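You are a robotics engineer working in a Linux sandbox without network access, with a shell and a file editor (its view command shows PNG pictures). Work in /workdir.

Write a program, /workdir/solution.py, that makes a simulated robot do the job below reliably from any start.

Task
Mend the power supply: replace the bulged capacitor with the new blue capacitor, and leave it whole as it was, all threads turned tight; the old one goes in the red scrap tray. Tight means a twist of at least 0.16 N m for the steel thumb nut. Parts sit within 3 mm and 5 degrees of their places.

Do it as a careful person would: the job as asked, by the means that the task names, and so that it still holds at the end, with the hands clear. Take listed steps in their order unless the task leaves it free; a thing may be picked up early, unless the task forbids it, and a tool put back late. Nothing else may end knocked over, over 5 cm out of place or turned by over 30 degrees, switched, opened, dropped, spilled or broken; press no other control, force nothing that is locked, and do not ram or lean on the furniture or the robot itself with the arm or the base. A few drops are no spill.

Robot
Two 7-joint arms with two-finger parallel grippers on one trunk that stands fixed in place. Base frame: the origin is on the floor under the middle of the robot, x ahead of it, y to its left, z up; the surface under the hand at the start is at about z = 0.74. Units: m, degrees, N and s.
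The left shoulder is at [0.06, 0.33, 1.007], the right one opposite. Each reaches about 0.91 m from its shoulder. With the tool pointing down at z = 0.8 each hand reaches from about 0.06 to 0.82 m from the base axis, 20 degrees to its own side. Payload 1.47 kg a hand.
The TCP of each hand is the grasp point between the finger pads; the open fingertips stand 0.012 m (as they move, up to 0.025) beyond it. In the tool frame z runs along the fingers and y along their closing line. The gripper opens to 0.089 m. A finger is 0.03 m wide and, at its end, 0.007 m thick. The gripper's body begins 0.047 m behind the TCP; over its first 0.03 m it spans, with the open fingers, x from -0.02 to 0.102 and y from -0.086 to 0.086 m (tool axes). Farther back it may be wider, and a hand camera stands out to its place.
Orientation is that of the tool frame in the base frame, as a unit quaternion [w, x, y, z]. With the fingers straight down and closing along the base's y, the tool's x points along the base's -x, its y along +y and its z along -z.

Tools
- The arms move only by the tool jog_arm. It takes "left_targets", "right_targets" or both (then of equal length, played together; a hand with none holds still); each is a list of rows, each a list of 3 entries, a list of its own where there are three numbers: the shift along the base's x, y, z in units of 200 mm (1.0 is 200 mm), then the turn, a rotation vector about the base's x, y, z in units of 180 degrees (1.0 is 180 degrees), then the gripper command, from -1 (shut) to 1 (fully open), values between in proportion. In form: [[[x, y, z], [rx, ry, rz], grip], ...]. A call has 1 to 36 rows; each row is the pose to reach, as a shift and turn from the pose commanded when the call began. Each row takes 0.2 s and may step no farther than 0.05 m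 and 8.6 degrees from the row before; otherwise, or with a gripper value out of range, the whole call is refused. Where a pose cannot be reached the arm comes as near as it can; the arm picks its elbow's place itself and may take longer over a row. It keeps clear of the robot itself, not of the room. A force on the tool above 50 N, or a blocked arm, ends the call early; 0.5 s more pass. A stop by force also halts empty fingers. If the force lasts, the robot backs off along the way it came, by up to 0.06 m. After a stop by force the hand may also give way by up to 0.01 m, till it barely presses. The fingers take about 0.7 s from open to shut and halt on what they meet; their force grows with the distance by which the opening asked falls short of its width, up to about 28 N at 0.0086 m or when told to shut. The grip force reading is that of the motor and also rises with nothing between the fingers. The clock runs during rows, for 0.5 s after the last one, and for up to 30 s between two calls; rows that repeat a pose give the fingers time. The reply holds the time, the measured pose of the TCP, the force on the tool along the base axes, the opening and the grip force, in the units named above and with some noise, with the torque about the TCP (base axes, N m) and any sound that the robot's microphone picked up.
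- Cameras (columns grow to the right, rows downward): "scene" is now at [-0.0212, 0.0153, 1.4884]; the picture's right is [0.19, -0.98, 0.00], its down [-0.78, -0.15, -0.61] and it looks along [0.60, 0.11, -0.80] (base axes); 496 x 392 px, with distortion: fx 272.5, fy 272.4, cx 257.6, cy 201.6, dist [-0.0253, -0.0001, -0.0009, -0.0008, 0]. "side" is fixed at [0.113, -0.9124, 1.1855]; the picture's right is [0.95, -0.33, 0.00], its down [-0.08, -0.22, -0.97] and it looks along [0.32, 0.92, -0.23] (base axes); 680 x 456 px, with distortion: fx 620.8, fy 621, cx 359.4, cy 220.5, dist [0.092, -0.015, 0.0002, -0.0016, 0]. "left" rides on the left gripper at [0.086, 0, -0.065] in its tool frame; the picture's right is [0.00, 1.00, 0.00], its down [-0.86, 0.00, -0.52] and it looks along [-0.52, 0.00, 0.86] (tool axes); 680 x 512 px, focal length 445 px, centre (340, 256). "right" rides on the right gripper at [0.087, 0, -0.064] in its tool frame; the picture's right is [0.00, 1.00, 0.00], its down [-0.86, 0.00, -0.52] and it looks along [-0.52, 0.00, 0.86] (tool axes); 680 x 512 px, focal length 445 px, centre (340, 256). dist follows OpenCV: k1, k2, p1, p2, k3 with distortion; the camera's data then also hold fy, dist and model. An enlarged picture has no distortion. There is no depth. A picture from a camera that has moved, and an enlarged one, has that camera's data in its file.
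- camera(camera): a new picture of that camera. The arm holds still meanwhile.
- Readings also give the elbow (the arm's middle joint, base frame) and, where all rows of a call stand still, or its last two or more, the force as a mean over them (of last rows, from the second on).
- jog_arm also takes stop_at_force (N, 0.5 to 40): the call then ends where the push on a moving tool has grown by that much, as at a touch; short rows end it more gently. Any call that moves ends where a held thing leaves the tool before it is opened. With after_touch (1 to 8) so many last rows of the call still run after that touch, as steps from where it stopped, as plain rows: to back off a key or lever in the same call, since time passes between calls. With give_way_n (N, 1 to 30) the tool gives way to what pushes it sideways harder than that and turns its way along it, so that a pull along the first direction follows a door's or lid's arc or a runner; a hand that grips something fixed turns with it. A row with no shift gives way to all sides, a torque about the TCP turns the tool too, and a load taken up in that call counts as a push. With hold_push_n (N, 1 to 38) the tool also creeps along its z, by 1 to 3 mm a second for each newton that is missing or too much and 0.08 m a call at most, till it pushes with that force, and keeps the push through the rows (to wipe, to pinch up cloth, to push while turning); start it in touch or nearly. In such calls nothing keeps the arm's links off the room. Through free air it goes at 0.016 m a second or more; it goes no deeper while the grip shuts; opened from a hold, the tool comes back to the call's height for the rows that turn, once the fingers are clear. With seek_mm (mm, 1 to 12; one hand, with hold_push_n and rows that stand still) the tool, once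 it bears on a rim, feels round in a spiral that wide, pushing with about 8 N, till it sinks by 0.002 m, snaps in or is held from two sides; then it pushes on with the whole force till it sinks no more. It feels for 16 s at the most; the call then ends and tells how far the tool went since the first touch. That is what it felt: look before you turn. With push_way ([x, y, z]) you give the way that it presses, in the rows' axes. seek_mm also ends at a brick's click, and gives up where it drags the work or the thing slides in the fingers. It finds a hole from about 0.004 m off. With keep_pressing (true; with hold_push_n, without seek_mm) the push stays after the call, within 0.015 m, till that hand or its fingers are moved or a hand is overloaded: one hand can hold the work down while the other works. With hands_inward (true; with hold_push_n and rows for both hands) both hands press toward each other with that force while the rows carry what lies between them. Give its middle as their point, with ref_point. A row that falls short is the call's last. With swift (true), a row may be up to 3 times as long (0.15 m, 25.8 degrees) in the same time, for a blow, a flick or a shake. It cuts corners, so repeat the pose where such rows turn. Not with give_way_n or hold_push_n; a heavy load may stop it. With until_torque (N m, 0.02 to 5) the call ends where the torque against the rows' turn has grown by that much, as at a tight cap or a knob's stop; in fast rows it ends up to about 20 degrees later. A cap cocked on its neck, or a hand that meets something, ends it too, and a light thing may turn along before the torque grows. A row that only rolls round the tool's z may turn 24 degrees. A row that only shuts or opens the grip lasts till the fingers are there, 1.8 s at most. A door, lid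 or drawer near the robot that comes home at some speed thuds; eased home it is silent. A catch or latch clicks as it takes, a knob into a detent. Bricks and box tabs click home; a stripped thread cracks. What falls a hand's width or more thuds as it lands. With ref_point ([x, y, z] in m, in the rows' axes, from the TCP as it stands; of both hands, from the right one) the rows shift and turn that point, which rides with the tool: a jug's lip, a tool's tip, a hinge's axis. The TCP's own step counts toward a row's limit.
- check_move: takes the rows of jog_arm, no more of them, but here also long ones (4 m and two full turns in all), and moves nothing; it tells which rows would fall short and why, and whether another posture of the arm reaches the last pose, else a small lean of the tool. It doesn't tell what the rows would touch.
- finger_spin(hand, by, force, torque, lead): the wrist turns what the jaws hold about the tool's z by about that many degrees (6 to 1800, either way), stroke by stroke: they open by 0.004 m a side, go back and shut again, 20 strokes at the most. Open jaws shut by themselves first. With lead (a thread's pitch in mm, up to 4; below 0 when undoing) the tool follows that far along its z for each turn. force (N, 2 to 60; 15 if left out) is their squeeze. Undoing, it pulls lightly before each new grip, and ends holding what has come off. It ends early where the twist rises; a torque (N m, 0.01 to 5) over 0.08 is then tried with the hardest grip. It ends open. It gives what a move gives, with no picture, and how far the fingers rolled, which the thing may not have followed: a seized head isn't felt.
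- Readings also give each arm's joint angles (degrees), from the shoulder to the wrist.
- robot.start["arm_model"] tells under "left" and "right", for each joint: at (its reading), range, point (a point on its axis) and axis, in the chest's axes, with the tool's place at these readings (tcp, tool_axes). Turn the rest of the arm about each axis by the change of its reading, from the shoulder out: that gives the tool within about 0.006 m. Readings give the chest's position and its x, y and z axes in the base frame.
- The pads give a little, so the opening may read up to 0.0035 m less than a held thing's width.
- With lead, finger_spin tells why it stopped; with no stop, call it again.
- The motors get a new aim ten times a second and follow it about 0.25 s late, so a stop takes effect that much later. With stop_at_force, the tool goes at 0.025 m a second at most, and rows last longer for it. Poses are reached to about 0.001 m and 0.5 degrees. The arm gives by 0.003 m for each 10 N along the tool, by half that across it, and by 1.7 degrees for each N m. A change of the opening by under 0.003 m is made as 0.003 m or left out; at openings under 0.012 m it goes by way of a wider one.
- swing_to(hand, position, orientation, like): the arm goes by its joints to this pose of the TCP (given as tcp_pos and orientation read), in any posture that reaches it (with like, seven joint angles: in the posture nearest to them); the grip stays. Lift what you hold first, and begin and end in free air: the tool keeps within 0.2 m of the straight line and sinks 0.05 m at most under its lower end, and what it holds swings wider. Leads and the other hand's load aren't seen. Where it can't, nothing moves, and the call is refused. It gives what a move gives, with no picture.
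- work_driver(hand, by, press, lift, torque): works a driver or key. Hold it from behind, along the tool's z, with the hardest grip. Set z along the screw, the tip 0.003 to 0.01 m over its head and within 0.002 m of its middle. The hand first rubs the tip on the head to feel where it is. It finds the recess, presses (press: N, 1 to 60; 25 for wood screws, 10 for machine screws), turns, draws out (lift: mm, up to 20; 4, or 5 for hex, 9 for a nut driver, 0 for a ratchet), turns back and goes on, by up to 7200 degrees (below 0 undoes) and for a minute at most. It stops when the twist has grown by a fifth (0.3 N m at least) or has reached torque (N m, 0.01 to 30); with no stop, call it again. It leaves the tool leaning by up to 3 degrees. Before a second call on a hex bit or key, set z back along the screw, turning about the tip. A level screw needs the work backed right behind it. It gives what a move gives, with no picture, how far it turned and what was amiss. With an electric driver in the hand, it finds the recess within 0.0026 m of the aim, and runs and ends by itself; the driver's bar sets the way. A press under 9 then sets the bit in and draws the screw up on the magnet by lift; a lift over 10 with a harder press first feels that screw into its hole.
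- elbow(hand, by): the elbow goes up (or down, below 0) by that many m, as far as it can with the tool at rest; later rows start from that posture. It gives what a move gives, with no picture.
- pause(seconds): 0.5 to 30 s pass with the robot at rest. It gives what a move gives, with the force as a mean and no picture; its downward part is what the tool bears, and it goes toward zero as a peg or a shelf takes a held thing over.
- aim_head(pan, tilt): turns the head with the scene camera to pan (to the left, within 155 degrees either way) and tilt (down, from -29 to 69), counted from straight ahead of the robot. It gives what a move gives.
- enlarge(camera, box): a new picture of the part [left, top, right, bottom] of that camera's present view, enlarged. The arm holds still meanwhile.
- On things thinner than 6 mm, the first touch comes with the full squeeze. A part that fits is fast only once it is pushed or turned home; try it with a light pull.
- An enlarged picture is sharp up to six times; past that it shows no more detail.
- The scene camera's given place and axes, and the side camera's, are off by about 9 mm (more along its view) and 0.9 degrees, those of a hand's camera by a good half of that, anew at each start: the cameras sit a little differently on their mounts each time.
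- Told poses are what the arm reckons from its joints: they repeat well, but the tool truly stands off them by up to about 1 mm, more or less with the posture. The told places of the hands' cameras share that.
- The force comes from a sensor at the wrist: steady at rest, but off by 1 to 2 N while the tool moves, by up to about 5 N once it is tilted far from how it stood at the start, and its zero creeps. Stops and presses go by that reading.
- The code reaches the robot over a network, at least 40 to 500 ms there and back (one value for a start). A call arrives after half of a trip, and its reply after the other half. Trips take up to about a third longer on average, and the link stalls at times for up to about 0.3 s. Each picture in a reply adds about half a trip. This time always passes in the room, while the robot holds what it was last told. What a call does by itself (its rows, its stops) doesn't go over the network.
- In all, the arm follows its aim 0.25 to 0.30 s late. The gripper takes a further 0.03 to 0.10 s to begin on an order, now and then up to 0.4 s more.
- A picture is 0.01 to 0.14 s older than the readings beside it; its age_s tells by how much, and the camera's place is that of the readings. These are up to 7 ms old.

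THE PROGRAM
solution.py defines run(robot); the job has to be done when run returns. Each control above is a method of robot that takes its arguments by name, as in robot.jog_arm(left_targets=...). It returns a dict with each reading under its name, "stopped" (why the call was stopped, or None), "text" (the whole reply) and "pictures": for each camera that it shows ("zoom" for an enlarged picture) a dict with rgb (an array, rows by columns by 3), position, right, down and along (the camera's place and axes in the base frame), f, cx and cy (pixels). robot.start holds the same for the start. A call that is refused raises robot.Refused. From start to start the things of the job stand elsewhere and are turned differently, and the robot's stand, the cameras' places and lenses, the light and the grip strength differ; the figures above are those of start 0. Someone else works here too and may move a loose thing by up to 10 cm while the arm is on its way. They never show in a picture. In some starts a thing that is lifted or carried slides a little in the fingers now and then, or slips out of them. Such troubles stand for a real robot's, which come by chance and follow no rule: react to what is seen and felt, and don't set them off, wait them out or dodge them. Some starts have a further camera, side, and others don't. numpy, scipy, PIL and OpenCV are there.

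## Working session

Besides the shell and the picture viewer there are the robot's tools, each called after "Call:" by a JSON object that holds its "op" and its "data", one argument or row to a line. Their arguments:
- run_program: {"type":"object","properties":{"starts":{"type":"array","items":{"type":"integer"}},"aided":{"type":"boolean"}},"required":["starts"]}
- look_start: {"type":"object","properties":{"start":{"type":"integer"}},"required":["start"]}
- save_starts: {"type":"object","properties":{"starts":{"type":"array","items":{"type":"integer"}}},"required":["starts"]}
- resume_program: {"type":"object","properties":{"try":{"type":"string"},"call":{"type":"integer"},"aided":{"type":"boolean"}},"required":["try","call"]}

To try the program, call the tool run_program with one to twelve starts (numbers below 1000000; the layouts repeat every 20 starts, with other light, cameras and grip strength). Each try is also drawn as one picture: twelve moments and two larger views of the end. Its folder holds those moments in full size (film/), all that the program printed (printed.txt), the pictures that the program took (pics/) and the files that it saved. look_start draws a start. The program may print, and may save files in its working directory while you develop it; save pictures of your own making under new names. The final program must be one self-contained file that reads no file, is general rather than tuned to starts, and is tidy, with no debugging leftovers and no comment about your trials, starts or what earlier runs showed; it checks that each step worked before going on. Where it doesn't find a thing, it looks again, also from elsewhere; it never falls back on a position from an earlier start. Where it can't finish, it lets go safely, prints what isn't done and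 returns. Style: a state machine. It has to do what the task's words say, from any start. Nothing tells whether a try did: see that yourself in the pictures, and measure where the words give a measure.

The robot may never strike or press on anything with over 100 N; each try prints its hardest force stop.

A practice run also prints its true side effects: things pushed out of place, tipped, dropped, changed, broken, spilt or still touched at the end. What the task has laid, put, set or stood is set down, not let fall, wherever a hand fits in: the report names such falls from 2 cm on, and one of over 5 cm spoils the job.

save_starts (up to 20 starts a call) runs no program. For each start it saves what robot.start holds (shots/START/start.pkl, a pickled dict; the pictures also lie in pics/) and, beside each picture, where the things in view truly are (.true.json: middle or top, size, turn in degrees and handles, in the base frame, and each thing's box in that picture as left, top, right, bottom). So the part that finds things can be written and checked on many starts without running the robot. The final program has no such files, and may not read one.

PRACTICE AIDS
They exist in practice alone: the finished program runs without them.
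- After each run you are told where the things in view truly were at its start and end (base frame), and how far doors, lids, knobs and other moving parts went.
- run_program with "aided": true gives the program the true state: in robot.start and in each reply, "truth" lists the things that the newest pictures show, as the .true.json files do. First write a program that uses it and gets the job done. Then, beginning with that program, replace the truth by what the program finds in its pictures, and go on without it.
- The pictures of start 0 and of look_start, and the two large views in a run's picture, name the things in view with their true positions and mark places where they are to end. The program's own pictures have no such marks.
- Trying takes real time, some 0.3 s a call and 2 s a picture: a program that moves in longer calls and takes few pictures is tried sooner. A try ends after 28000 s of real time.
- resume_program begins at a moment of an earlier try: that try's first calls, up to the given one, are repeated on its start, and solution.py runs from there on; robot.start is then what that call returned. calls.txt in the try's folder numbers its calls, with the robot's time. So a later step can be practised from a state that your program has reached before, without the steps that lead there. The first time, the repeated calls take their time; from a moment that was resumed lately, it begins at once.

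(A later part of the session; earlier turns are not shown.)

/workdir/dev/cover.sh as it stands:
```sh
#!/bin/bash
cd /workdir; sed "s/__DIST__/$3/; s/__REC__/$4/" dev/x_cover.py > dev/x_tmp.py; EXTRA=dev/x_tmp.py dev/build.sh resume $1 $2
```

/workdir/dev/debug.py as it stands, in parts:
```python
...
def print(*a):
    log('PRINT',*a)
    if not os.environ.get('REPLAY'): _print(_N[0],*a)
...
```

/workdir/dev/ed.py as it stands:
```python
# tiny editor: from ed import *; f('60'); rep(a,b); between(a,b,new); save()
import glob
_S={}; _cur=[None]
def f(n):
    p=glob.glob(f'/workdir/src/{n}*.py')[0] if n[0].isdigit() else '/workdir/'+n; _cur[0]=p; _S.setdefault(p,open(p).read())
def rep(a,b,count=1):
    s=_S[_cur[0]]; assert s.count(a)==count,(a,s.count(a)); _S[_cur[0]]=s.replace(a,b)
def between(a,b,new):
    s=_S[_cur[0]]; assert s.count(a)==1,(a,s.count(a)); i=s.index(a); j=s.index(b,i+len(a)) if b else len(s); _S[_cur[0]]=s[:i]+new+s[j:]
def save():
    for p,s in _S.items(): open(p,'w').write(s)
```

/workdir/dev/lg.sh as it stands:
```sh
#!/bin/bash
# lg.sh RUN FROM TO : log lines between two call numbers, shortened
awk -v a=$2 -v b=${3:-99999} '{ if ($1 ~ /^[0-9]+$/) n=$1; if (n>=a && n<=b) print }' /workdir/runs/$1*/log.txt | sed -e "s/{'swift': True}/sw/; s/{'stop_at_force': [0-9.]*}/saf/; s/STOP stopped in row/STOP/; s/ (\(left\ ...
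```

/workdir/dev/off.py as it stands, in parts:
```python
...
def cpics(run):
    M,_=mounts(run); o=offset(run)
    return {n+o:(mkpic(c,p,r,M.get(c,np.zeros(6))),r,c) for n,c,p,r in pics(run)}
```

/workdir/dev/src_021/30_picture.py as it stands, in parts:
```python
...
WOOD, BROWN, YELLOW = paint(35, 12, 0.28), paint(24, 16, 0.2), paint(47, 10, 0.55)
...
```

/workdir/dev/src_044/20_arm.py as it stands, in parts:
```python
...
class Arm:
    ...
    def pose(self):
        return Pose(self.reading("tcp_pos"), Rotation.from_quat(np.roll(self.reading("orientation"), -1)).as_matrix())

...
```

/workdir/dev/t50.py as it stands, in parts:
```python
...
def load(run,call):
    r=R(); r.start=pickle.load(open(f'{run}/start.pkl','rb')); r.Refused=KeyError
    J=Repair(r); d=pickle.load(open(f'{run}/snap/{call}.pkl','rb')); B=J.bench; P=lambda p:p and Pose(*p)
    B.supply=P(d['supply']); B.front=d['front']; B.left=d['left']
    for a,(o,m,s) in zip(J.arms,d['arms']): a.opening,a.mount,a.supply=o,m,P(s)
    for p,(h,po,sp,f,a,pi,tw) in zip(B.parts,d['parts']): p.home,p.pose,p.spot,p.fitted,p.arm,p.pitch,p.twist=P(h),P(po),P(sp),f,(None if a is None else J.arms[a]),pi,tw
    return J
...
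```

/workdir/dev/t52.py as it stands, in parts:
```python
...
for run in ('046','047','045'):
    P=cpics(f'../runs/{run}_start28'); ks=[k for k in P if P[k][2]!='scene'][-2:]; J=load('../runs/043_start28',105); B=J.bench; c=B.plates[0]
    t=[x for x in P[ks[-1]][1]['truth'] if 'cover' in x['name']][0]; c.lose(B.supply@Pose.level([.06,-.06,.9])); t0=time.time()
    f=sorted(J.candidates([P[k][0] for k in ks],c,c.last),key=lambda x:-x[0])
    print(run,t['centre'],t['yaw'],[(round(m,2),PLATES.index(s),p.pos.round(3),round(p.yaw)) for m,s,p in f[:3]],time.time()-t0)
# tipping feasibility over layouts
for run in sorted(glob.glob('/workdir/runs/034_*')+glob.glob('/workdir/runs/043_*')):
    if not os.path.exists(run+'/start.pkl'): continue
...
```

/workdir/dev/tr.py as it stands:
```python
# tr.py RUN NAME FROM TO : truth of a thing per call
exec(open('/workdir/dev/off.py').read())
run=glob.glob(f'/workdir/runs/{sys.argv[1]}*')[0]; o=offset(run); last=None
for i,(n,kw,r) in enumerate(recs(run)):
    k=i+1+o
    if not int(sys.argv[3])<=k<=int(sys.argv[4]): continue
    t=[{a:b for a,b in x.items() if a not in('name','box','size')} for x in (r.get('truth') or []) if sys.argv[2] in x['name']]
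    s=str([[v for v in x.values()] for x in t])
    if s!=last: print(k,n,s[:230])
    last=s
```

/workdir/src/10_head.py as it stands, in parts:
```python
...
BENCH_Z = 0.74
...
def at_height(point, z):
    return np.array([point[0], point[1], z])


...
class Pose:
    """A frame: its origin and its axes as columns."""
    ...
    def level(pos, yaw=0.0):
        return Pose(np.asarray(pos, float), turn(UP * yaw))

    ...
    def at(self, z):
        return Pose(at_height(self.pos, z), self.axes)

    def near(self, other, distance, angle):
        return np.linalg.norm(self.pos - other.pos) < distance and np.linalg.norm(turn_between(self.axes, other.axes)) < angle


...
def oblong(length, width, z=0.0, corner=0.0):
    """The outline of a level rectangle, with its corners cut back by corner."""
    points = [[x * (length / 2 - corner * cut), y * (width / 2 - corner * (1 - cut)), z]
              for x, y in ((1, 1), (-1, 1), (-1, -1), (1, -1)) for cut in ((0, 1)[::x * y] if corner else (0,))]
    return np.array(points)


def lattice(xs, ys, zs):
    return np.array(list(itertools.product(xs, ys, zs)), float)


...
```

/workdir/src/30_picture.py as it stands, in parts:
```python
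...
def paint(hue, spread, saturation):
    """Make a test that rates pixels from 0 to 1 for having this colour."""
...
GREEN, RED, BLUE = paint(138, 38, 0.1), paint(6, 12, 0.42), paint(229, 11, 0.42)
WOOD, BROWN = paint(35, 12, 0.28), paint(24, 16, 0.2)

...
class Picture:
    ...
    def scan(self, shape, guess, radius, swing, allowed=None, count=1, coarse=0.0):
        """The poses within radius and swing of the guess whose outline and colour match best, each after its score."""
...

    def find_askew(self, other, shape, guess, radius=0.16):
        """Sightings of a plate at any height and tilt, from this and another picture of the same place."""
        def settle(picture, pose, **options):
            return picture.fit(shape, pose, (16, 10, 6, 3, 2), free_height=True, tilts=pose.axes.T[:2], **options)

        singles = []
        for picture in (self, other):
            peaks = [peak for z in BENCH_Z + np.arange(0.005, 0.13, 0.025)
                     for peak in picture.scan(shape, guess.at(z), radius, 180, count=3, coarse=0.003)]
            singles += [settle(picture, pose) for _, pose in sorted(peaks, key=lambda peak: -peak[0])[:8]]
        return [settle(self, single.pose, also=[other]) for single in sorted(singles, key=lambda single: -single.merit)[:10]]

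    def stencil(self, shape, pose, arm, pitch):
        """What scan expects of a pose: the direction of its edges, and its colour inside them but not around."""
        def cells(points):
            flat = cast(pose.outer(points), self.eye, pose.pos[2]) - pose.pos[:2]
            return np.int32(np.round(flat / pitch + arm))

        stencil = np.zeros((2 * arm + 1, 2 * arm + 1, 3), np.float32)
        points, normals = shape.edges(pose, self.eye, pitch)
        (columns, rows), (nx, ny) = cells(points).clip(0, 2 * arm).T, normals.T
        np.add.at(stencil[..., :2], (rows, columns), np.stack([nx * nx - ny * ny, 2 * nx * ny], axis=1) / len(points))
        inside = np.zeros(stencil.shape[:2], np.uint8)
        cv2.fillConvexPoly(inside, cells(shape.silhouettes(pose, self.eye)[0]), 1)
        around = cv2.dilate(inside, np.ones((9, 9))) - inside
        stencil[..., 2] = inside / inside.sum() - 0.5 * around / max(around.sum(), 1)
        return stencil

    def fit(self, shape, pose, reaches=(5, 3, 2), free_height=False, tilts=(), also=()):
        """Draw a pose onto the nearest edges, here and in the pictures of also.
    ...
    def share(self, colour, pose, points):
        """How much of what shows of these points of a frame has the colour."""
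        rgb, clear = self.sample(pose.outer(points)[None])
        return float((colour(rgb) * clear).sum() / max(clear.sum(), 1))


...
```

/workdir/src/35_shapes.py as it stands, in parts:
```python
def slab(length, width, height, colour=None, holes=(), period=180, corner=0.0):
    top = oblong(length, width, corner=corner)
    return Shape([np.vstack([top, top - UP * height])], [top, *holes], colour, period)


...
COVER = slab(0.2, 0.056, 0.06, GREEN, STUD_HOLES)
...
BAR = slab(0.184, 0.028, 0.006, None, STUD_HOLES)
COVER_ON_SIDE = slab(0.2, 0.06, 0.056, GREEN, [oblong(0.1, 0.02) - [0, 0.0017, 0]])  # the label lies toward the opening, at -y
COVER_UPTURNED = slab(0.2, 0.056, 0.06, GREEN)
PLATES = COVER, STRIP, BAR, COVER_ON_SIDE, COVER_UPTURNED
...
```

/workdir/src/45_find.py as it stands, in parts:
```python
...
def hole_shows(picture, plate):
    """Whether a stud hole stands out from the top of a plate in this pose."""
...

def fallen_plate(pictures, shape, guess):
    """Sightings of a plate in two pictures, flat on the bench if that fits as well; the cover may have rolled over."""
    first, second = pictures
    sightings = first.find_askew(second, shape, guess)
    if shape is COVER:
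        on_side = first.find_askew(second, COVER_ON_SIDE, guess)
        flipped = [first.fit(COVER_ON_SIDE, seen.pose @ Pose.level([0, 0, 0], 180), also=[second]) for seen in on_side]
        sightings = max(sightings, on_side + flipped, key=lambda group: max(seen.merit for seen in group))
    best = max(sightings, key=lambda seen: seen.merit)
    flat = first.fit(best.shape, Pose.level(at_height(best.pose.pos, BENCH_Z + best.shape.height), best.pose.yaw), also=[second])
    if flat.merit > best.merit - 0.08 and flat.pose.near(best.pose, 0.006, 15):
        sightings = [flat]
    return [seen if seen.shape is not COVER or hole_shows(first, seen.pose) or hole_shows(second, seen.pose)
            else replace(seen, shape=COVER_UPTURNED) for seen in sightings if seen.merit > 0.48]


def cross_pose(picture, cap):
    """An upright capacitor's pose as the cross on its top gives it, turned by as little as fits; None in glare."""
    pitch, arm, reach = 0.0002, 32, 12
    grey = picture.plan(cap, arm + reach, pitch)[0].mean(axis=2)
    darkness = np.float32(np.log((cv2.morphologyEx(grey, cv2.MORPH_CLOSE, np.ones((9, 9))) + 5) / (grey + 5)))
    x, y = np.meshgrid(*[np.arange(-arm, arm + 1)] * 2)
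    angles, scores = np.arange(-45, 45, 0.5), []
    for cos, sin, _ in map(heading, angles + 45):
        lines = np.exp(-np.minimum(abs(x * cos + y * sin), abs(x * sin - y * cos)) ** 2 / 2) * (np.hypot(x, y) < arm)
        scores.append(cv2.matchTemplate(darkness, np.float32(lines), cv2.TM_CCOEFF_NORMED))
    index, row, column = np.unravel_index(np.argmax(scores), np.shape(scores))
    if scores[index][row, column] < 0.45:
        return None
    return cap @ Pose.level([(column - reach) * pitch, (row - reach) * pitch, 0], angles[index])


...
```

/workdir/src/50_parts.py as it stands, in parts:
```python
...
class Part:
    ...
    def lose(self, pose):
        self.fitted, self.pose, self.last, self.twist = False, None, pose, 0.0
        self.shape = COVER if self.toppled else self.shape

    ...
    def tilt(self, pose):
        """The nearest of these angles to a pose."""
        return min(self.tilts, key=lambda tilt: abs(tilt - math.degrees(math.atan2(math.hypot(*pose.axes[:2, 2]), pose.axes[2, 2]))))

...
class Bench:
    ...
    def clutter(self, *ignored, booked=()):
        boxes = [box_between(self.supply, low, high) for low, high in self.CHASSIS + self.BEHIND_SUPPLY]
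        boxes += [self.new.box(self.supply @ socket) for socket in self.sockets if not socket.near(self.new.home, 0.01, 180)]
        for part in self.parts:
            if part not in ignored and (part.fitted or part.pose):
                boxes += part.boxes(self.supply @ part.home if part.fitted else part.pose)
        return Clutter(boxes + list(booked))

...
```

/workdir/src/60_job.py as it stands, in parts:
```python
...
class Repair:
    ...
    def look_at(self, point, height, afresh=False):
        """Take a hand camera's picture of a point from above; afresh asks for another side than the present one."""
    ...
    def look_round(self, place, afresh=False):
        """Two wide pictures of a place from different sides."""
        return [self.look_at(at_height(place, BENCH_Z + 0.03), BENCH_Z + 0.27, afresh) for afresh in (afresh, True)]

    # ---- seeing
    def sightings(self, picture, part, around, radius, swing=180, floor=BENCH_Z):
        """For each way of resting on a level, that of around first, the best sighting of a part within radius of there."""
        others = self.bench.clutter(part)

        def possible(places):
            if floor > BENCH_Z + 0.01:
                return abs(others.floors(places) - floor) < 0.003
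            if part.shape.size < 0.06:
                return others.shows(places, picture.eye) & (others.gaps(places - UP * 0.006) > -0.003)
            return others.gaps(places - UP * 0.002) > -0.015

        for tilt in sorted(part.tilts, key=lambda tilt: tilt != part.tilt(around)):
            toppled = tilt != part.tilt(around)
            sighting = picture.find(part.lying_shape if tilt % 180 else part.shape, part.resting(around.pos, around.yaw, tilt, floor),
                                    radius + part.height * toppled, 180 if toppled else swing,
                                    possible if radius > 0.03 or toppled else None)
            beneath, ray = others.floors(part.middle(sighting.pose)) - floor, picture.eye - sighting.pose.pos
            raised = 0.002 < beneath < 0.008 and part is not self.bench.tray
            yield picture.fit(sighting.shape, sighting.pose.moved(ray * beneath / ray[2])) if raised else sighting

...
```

```bash
cd /workdir/dev && cat > t53.py <<'EOF'
from t50 import *
for run in ('046','047','045'):
    P=cpics(f'../runs/{run}_start28'); ks=[k for k in P if P[k][2]!='scene'][-2:]; J=load('../runs/043_start28',105); B=J.bench; c=B.plates[0]
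    print([(a.supply.pos,round(a.supply.yaw,2)) for a in J.arms])
    c.lose(B.supply@Pose.level([.06,-.06,.9])); a,b=[P[k][0] for k in ks]; a.screen=b.screen=B.clutter(c)
    for sh in (COVER,COVER_ON_SIDE):
        S=a.find_askew(b,sh,c.last)
        for s in sorted(S,key=lambda s:-s.merit)[:3]:
            for fl in (0,180)[:1+(sh is not COVER)]:
                p=s.pose@Pose.level([0,0,0],fl); j=a.fit(sh,p,also=[b]); o=[x.fit(sh,p) for x in (a,b)]
                print(run,PLATES.index(sh),fl,s.pose.pos.round(4),s.pose.axes[2].round(2),'%.2f %.2f'%(s.merit,j.merit),[(round(x.support,2),round(x.seen,2),round(x.tint,2)) for x in o])
EOF
python3 t53.py | sed 's/np.float64//g'
```

```text
[(array([0.5436, 0.0136, 0.    ]), -90.09), (array([0.5462, 0.0144, 0.    ]), -90.21)]
046 0 0 [ 0.3206 -0.0929  0.7977] [ 0.   -0.01  1.  ] 0.80 0.79 [(0.78, (0.28), 0.82), (0.78, (0.92), 0.88)]
046 0 0 [ 0.3206 -0.0929  0.7977] [ 0.   -0.01  1.  ] 0.80 0.79 [(0.78, (0.28), 0.82), (0.78, (0.92), 0.88)]
046 0 0 [ 0.3586 -0.0579  0.8432] [-0.02  0.09  1.  ] 0.39 0.40 [(0.31, (0.57), 0.22), (0.54, (0.71), 0.79)]
046 3 0 [ 0.318  -0.0935  0.7942] [0. 0. 1.] 0.75 0.78 [(0.99, (0.26), 0.83), (0.92, (0.97), 0.88)]
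046 3 180 [ 0.318  -0.0935  0.7942] [0. 0. 1.] 0.75 0.68 [(0.83, (0.26), 0.83), (0.82, (0.96), 0.88)]
046 3 0 [ 0.3179 -0.0935  0.7942] [0. 0. 1.] 0.74 0.81 [(0.99, (0.26), 0.83), (0.91, (0.97), 0.88)]
046 3 180 [ 0.3179 -0.0935  0.7942] [0. 0. 1.] 0.74 0.68 [(0.83, (0.26), 0.83), (0.83, (0.97), 0.88)]
046 3 0 [ 0.3744 -0.0908  0.8436] [-0.05  0.15  0.99] 0.42 0.42 [(0.25, (0.47), 0.29), (0.53, (0.93), 0.88)]
046 3 180 [ 0.3744 -0.0908  0.8436] [-0.05  0.15  0.99] 0.42 0.38 [(0.25, (0.48), 0.3), (0.47, (0.93), 0.88)]
[(array([0.5436, 0.0136, 0.    ]), -90.09), (array([0.5462, 0.0144, 0.    ]), -90.21)]
047 0 0 [ 0.4533 -0.0591  0.7972] [0.   0.03 1.  ] 0.58 0.59 [(0.56, (1.0), 0.88), (0.59, (1.0), 0.88)]
047 0 0 [ 0.4534 -0.0591  0.7972] [0.   0.03 1.  ] 0.58 0.59 [(0.56, (1.0), 0.88), (0.59, (1.0), 0.88)]
047 0 0 [ 0.4533 -0.0591  0.7972] [0.   0.03 1.  ] 0.58 0.59 [(0.56, (1.0), 0.88), (0.59, (1.0), 0.88)]
047 3 0 [ 0.4518 -0.0586  0.7911] [0.01 0.03 1.  ] 0.50 0.51 [(0.65, (1.0), 0.88), (0.5, (1.0), 0.88)]
047 3 180 [ 0.4518 -0.0586  0.7911] [0.01 0.03 1.  ] 0.50 0.56 [(0.74, (1.0), 0.75), (0.56, (1.0), 0.88)]
047 3 0 [ 0.4518 -0.0586  0.7911] [0.01 0.03 1.  ] 0.50 0.51 [(0.65, (1.0), 0.88), (0.5, (1.0), 0.88)]
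047 3 180 [ 0.4518 -0.0586  0.7911] [0.01 0.03 1.  ] 0.50 0.56 [(0.74, (1.0), 0.75), (0.57, (1.0), 0.88)]
047 3 0 [ 0.4518 -0.0586  0.7911] [0.01 0.03 1.  ] 0.50 0.51 [(0.65, (1.0), 0.88), (0.5, (1.0), 0.88)]
047 3 180 [ 0.4518 -0.0586  0.7911] [0.01 0.03 1.  ] 0.50 0.56 [(0.74, (1.0), 0.75), (0.56, (1.0), 0.88)]
[(array([0.5436, 0.0136, 0.    ]), -90.09), (array([0.5462, 0.0144, 0.    ]), -90.21)]
045 0 0 [0.5449 0.0163 0.8471] [0.01 0.02 1.  ] 0.54 0.53 [(0.66, (0.89), 1.0), (0.81, (0.68), 1.0)]
045 0 0 [0.5449 0.0163 0.8471] [0.   0.02 1.  ] 0.54 0.53 [(0.67, (0.89), 1.0), (0.82, (0.68), 1.0)]
045 0 0 [0.5449 0.0163 0.8471] [0.   0.02 1.  ] 0.53 0.54 [(0.67, (0.89), 1.0), (0.82, (0.68), 1.0)]
045 3 0 [ 0.5154 -0.0208  0.7743] [0.15 0.17 0.97] 0.49 0.50 [(0.31, (0.63), 0.25), (0.77, (0.5), 1.0)]
045 3 180 [ 0.5154 -0.0208  0.7743] [0.15 0.17 0.97] 0.49 0.51 [(0.3, (0.6), 0.25), (0.81, (0.45), 1.0)]
045 3 0 [0.5449 0.0264 0.842 ] [0.   0.02 1.  ] 0.45 0.43 [(0.51, (0.82), 1.0), (0.32, (0.65), 1.0)]
045 3 180 [0.5449 0.0264 0.842 ] [0.   0.02 1.  ] 0.45 0.44 [(0.52, (0.82), 1.0), (0.31, (0.65), 1.0)]
045 3 0 [0.5449 0.0097 0.8421] [0.   0.01 1.  ] 0.44 0.42 [(0.35, (0.83), 1.0), (0.51, (0.77), 1.0)]
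045 3 180 [0.5449 0.0097 0.8421] [0.   0.01 1.  ] 0.44 0.42 [(0.35, (0.83), 1.0), (0.51, (0.77), 1.0)]
```

```bash
cd /workdir && PYTHONPATH=dev python3 - <<'EOF'
from ed import *
f('30')
rep("WOOD, BROWN = paint(35, 12, 0.28), paint(24, 16, 0.2)","WOOD, BROWN, YELLOW = paint(35, 12, 0.28), paint(24, 16, 0.2), paint(49, 12, 0.4)")
between('    def find_askew(self','    def stencil(','''    def find_askew(self, other, shape, guess, radius=0.16):
        """Sightings of a plate at any height and tilt, from this and another picture of the same place."""
        singles = []
        for picture in (self, other):
            peaks = [peak for z in BENCH_Z + np.arange(0.005, 0.13, 0.025)
                     for peak in picture.scan(shape, guess.at(z), radius, 180, count=3, coarse=0.003)]
            singles += [picture.fit_askew(shape, pose) for _, pose in sorted(peaks, key=lambda peak: -peak[0])[:8]]
        return [self.fit_askew(shape, single.pose, other) for single in sorted(singles, key=lambda single: -single.merit)[:10]]

    def fit_askew(self, shape, pose, *also):
        return self.fit(shape, pose, (16, 10, 6, 3, 2), free_height=True, tilts=pose.axes.T[:2], also=also)

''')
f('35')
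rep('''COVER_ON_SIDE = slab(0.2, 0.06, 0.056, GREEN, [oblong(0.1, 0.02) - [0, 0.0017, 0]])  # the label lies toward the opening, at -y
''','''LABEL = oblong(0.1, 0.02) - [0, 0.0017, 0]  # on both sides of the cover, a little toward its opening
COVER_ON_SIDE = slab(0.2, 0.06, 0.056, GREEN, [LABEL])
''')
f('45')
between('def fallen_plate(','def cross_pose(','''def cover_face(pictures, sighting):
    """A sighting of the cover with the shape for the face that is up: a side with its label, the top, or the opening."""
    label = lattice(np.linspace(-0.045, 0.045, 19), (-0.006, 0, 0.006), (0,))
    if all(picture.share(YELLOW, sighting.pose, label) > 0.3 for picture in pictures):
        return max((pictures[0].fit_askew(COVER_ON_SIDE, sighting.pose @ Pose.level([0, 0, 0], flip), pictures[1])
                    for flip in (0, 180)), key=lambda seen: seen.merit)
    return sighting if any(hole_shows(picture, sighting.pose) for picture in pictures) else replace(sighting, shape=COVER_UPTURNED)


def fallen_plate(pictures, shape, guess):
    """Sightings of a plate in two pictures; flat on the bench if that fits as well as any other way."""
    sightings = pictures[0].find_askew(pictures[1], shape, guess)
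    sightings = [cover_face(pictures, sighting) for sighting in sightings] if shape is COVER else sightings
    best = max(sightings, key=lambda sighting: sighting.merit)
    level = Pose.level(at_height(best.pose.pos, BENCH_Z + best.shape.height), best.pose.yaw)
    flat = pictures[0].fit(best.shape, level, also=pictures[1:])
    sightings = [flat] if flat.merit > best.merit - 0.08 and flat.pose.near(best.pose, 0.006, 15) else sightings
    return [sighting for sighting in sightings if sighting.merit > 0.48]


''')
f('60')
rep('''        """Two wide pictures of a place from different sides."""
        return [self.look_at(at_height(place, BENCH_Z + 0.03), BENCH_Z + 0.27, afresh) for afresh in (afresh, True)]
''','''        """Two wide pictures of a place from different sides. Each arm has its own small error, which is taken out."""
        pictures = []
        for other_side in (afresh, True):
            pictures.append(self.look_at(at_height(place, BENCH_Z + 0.03), BENCH_Z + 0.27, other_side))
            pictures[-1].eye += self.bench.supply.pos - self.arm.supply.pos
        return pictures
''')
rep('''            toppled = tilt != part.tilt(around)
''','''            tumbled = tilt != part.tilt(around)
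''')
rep("radius + part.height * toppled, 180 if toppled else swing","radius + part.height * tumbled, 180 if tumbled else swing")
rep("possible if radius > 0.03 or toppled else None","possible if radius > 0.03 or tumbled else None")
f('dev/t52.py')
rep("c.lose(B.supply@Pose.level([.06,-.06,.9])); t0=time.time()","c.lose(B.supply@Pose.level([.06,-.06,.9])); t0=time.time()\n    for k in ks: P[k][0].eye+=B.supply.pos-J.arms[P[k][2]=='right'].supply.pos")
rep("# tipping feasibility over layouts\n","sys.exit()\n")
save()
EOF
cd dev; python3 t52.py
```

```text
046 [0.319, -0.092, 0.768] -64.0 [(0.99, 3, array([ 0.319, -0.093,  0.797]), -64), (0.99, 3, array([ 0.319, -0.093,  0.797]), -64)] 9.461854457855225
047 [0.454, -0.058, 0.768] -88.0 [(0.73, 3, array([ 0.452, -0.06 ,  0.796]), 92)] 13.178576946258545
045 [0.545, 0.016, 0.821] -90.0 [(0.67, 0, array([0.544, 0.015, 0.851]), -90), (0.67, 0, array([0.544, 0.015, 0.851]), -90), (0.67, 0, array([0.544, 0.015, 0.851]), -90)] 8.995464324951172
```

```bash
cd /workdir && sed -i 's/    if all(picture.share(YELLOW/    if any(picture.share(YELLOW/' src/45_find.py && dev/cover.sh 043_start28 105 "[0.1]" True
```

```text
(no output)
```

Call:
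{"op": "resume_program", "data": {
  "try": "043_start28",
  "call": 105,
  "aided": true
}}

```text
start 28: the program ran to its end; ended at 422 s after 53 calls; force stops 0; side effects: none; picture: runs/049_start28/film.png
truly, at the start (base frame, m): green capacitor cover middle [0.545, 0.015, 0.821], turned -90.0 degrees; blue capacitor middle [0.422, -0.114, 0.753], turned 116.0 degrees; steel thumb nut middle [0.545, 0.097, 0.858], turned -90.0 degrees; steel thumb nut middle [0.545, -0.067, 0.858], turned -90.0 degrees; red scrap tray top [0.373, 0.102, 0.744], turned -104.0 degrees; red scrap tray middle [0.373, 0.102, 0.754], turned -104.0 degrees; small plywood block middle [0.55, -0.19, 0.749], turned -90.0 degrees; power supply chassis middle [0.59, 0.015, 0.8], turned -90.0 degrees
truly, at the end (base frame, m): aluminium clamp bar middle [0.545, 0.015, 0.841], turned -90.0 degrees; red insulating strip middle [0.545, 0.015, 0.846], turned -90.0 degrees; green capacitor cover middle [0.545, 0.015, 0.821], turned 90.0 degrees; blue capacitor middle [0.469, 0.102, 0.754], turned 180.0 degrees; steel thumb nut middle [0.455, 0.153, 0.747], turned -12.0 degrees; steel thumb nut middle [0.631, -0.199, 0.747], turned 68.0 degrees; red scrap tray top [0.373, 0.102, 0.744], turned -104.0 degrees; power supply chassis middle [0.59, 0.015, 0.8], turned -90.0 degrees; small plywood block middle [0.55, -0.19, 0.749], turned -90.0 degrees; red scrap tray middle [0.373, 0.102, 0.754], turned -104.0 degrees; power supply leaflet middle [0.856, -0.089, 0.873], turned -89.0 degrees
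113 DROP at [ 0.073 -0.067  0.908] 0 -> (array([ 0.065, -0.102,  0.768]), -6, 90)
114 park:
```

```bash
cd /workdir; W=170 dev/lg.sh 049 114 160 | grep -v "fit \(NUT\|OLD\|TRAY\|BLOCK\|STRIP\|NEW\|LYING\)" | cut -c1-170 | head -52; python3 dev/tr.py 049 cover 122 142 | cut -c1-140
```

```text
 114 camera 'scene'
PRINT park: 
== recover cover (call 114, t=312)
 115 t=313.9 l n=1 d=[0. 0. 0.] r=0.0 p=[ 0.4753 -0.0737 0.9078] y=90.2 l=[ 0. -0.2] F=[0.1, -0.3, 0.1] Tz=0.0 w=0.0744 g=0.1 J7=-44 
 116 t=314.9 l n=1 d=[0. 0. 0.] r=0.0 p=[ 0.4754 -0.0737 0.9078] y=90.2 l=[ 0. -0.2] F=[-0.3, -0.2, -0.2] Tz=0.0 w=0.0825 g=0.1 J7=-44 
 117 t=316.6 l n=5 d=[-0.1 -0. 65. ] r=0.0 p=[ 0.4749 -0.0735 0.9727] y=90.2 l=[ 0. -0.2] F=[-0.1, -0.4, 0.0] Tz=0.0 w=0.0825 g=0.1 J7=-44 
== search cover (call 117, t=317)
 118 t=317.7 l n=2 d=[ 2.4 -22.4 37.3] r=1.8 sw p=[ 0.4776 -0.0958 1.0093] y=92.1 l=[-0.1 0.4] F=[0.0, -0.2, -0.2] Tz=0.0 w=0.0884 g=0.1 J7=-41 
 119 camera 'left'
 120 t=321.3 l n=14 d=[-147.8 535.5 67.3] r=110.2 sw p=[0.3297 0.4403 1.0768] y=-157.7 l=[-0.1 0.1] F=[0.4, -0.5, -0.2] Tz=0.0 w=0.0884 g=0.2 J7=14 
 121 elbow {'hand': 'left', 'by': 0.2}
 122 t=326.2 r n=12 d=[176.4 400.2 -67.2] r=55.1 sw p=[ 0.507 -0.041 1.0104] y=-147.2 l=[ 0. -0.1] F=[-0.4, 0.3, -0.3] Tz=0.01 w=0.0888 g=0.1 J7=8 
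 123 camera 'right'
== review (call 123, t=326)
 124 t=341.8 r n=2 d=[-45.1 -65.9 -0.1] r=3.8 sw p=[ 0.4628 -0.105 1.0096] y=-150.6 l=[0. 0.4] F=[-0.2, 0.1, 0.1] Tz=0.01 w=0.0888 g=0.1 J7=-3 
 125 camera 'right'
 126 t=343.9 r n=6 d=[-49.2 13.6 0.1] r=89.9 sw p=[ 0.4135 -0.0917 1.0103] y=-60.9 l=[-0.1 0.1] F=[-0.5, 0.1, 0.3] Tz=0.0 w=0.0888 g=0.0 J7=-91 
 127 camera 'right'
 fit COVER_ON_SIDE pic125 r=0.01 [ 0.4404 -0.0534 0.796 ] d=[ 0.2 -0.2 0. ] yaw=83.68 sup=0.97 seen=0.81 tint=0.88 OK 0.2s
 fit COVER_ON_SIDE pic127 r=0.01 [ 0.4413 -0.0515 0.796 ] d=[0.9 1.9 0. ] yaw=83.83 sup=1.00 seen=0.55 tint=0.83 OK 0.2s
== fetch cover (call 127, t=344)
 128 t=348.9 r n=4 d=[ 26.6 25.8 -140.1] r=35.3 sw p=[ 0.4395 -0.0655 0.8701] y=-96.0 l=[-0.2 0. ] F=[-0.3, 0.0, -0.1] Tz=0.02 w=0.074 g=0.0 J7=-44 
 129 camera 'right'
 fit COVER_ON_SIDE pic129 r=0.02 [ 0.4431 -0.0506 0.796 ] d=[1.8 0.9 0. ] yaw=83.84 sup=0.85 seen=0.57 tint=0.83 OK 0.3s
 130 t=354.0 r n=11 d=[ 1.9 0.7 -65. ] r=0.0 saf p=[ 0.4416 -0.0651 0.8049] y=-95.9 l=[-0.2 -0.1] F=[-0.6, 0.1, -0.1] Tz=0.02 w=0.0736 g=0.1 J7=-37 
 131 t=355.7 r n=1 d=[0. 0. 0.] r=0.0 p=[ 0.4414 -0.065 0.805 ] y=-96.2 l=[-0.2 0.1] F=[-0.3, 0.0, -0.4] Tz=0.0 w=0.0603 g=27.7 J7=-36 
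 132 t=357.1 r n=3 d=[ 0. 0. 20.] r=0.0 p=[ 0.4414 -0.0646 0.825 ] y=-96.2 l=[-0.2 0. ] F=[-0.3, -0.2, -1.9] Tz=0.01 w=0.0603 g=27.8 J7=-39 
== tip_over cover (call 132, t=357)
 133 t=364.4 r n=13 d=[-36.5 -87. -2.9] r=66.1 {'swift': False} p=[ 0.405 -0.1526 0.822 ] y=-120.0 l=[31.1 53.8] F=[-0.3, -0.1, -1.7] Tz=-0.01 w=0.0603 g=28.0 J7=-55 
 134 t=368.6 r n=21 d=[ -0. 0.1 -33. ] r=0.0 saf p=[ 0.4051 -0.1524 0.7973] y=-120.3 l=[31. 53.9] F=[-0.1, 0.3, 0.9] Tz=0.01 w=0.0603 g=28.1 J7=-55 STOP 17
 135 t=369.6 r n=1 d=[0. 0. 0.] r=0.0 p=[ 0.4051 -0.1525 0.7972] y=-120.3 l=[31. 53.9] F=[-0.3, -0.2, -0.2] Tz=0.0 w=0.0655 g=0.2 J7=-55 
 136 t=371.4 r n=1 d=[0. 0. 0.] r=0.0 p=[ 0.4051 -0.1525 0.7971] y=-120.3 l=[31. 53.9] F=[-0.3, 0.2, -0.5] Tz=0.01 w=0.0747 g=0.5 J7=-55 
 137 t=373.0 r n=5 d=[ 24.5 -14.1 47.9] r=0.0 p=[ 0.4289 -0.1669 0.8455] y=-120.3 l=[31. 53.9] F=[-0.1, 0.3, 0.5] Tz=0.05 w=0.0747 g=0.0 J7=-53 
== search cover (call 137, t=373)
 138 t=374.9 r n=6 d=[-23.4 67.1 164.6] r=68.3 sw p=[ 0.4057 -0.1 1.0094] y=-90.3 l=[-0. -0.2] F=[-0.3, 0.1, -0.1] Tz=0.02 w=0.0888 g=0.1 J7=-67 
 139 camera 'right'
 140 t=376.8 r n=6 d=[ 35.6 -36.3 0.2] r=90.1 sw p=[ 0.4415 -0.1354 1.01 ] y=179.5 l=[0.1 0.2] F=[-0.3, 0.3, -0.4] Tz=0.01 w=0.0888 g=0.1 J7=14 
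 141 camera 'right'
== fetch cover (call 141, t=377)
 142 t=388.4 r n=9 d=[-111.4 -304.2 67. ] r=21.6 sw p=[ 0.33 -0.4405 1.0765] y=158.1 l=[ 0.2 -0.2] F=[-0.2, 0.4, -0.4] Tz=0.01 w=0.0888 g=0.0 J7=-11 
 143 t=392.5 l n=16 d=[ 78.8 -567.9 -212.2] r=37.4 sw p=[ 0.4083 -0.1284 0.8644] y=-120.4 l=[0.1 0.3] F=[-0.3, -0.4, 0.5] Tz=0.0 w=0.0703 g=0.1 J7=125 
 144 camera 'left'
 fit COVER pic144 r=0.02 [ 0.4024 -0.1371 0.8 ] d=[-0.3 1.1 0. ] yaw=59.88 sup=0.93 seen=0.59 tint=1.00 OK 0.2s
 145 t=397.4 l n=11 d=[ -0.2 1.2 -64.9] r=0.3 saf p=[ 0.4083 -0.1273 0.7997] y=-120.5 l=[0.1 0.3] F=[0.2, -0.7, -0.1] Tz=0.0 w=0.0703 g=0.0 J7=128 
 146 t=399.2 l n=1 d=[0. 0. 0.] r=0.0 p=[ 0.4082 -0.1273 0.7998] y=-120.0 l=[0.1 0.3] F=[0.2, -0.6, -0.2] Tz=0.01 w=0.0559 g=27.9 J7=128 
 147 t=400.4 l n=3 d=[ 0. 0. 20.] r=0.0 p=[ 0.4081 -0.1273 0.8199] y=-120.0 l=[0.2 0.4] F=[0.2, -0.3, -1.2] Tz=0.0 w=0.0559 g=28.1 J7=127 
== put_on cover (call 147, t=400)
 148 t=406.7 l n=28 d=[135.3 129.1 112.1] r=149.8 {'swift': False} p=[0.5429 0.0018 0.9328] y=90.2 l=[ 0. -0.2] F=[-0.4, -0.9, -1.5] Tz=0.0 w=0.0559 g=27.6 J7=-35 
 149 elbow {'hand': 'left', 'by': 0.2}
 150 pause {'seconds': 0.5}
 151 camera 'left'
 fit HOLE pic151 r=0.01 [ 0.5428 -0.0697 0.932 ] d=[-0.8 -1. -0. ] yaw=0.00 sup=0.90 seen=1.00 tint=1.00 OK 0.1s
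122 jog_arm [[[0.441, -0.051, 0.768], -96.0, 90, [0.74, 0.796]]]
131 jog_arm [[[0.443, -0.051, 0.768], -96.0, 90, [0.74, 0.796]]]
132 jog_arm [[[0.443, -0.05, 0.788], -96.0, 90, [0.76, 0.816]]]
133 jog_arm [[[0.384, -0.124, 0.805], -120.0, 28, [0.764, 0.845]]]
134 jog_arm [[[0.384, -0.123, 0.78], -120.0, 28, [0.74, 0.82]]]
135 jog_arm [[[0.386, -0.124, 0.779], -120.0, 25, [0.74, 0.818]]]
136 jog_arm [[[0.389, -0.126, 0.778], -120.0, 21, [0.74, 0.816]]]
137 jog_arm [[[0.405, -0.135, 0.77], -120.0, 0, [0.74, 0.8]]]
```

```bash
cd /workdir && wc -l src/*.py && cat dev/build.sh && ls runs | tail -8
```

```text
   194 src/10_head.py
   196 src/20_arm.py
   266 src/30_picture.py
    34 src/35_shapes.py
    41 src/40_calib.py
    68 src/45_find.py
   449 src/50_parts.py
   825 src/60_job.py
  2073 total
#!/bin/bash
# build.sh [final | dev | resume RUN CALL]
cd /workdir
cat src/[0-9]*.py > solution.py
[ "$1" = final ] && exit 0
cat dev/debug.py >> solution.py
[ -n "$EXTRA" ] && cat $EXTRA >> solution.py
if [ "$1" = resume ]; then python3 - "$2" "$3" >> solution.py <<'PY'
import sys,pickle,base64
d=pickle.load(open(f'/workdir/runs/{sys.argv[1]}/snap/{sys.argv[2]}.pkl','rb')); m=pickle.load(open('/workdir/shots/0/start.pkl','rb'))['arm_model']
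print('_RESUME=%r'%base64.b64encode(pickle.dumps((d,m,int(sys.argv[2])))))
PY
fi
python3 -m py_compile solution.py
043_start27
043_start28
044_start25
045_start28
046_start28
047_start28
048_start28
049_start28
```

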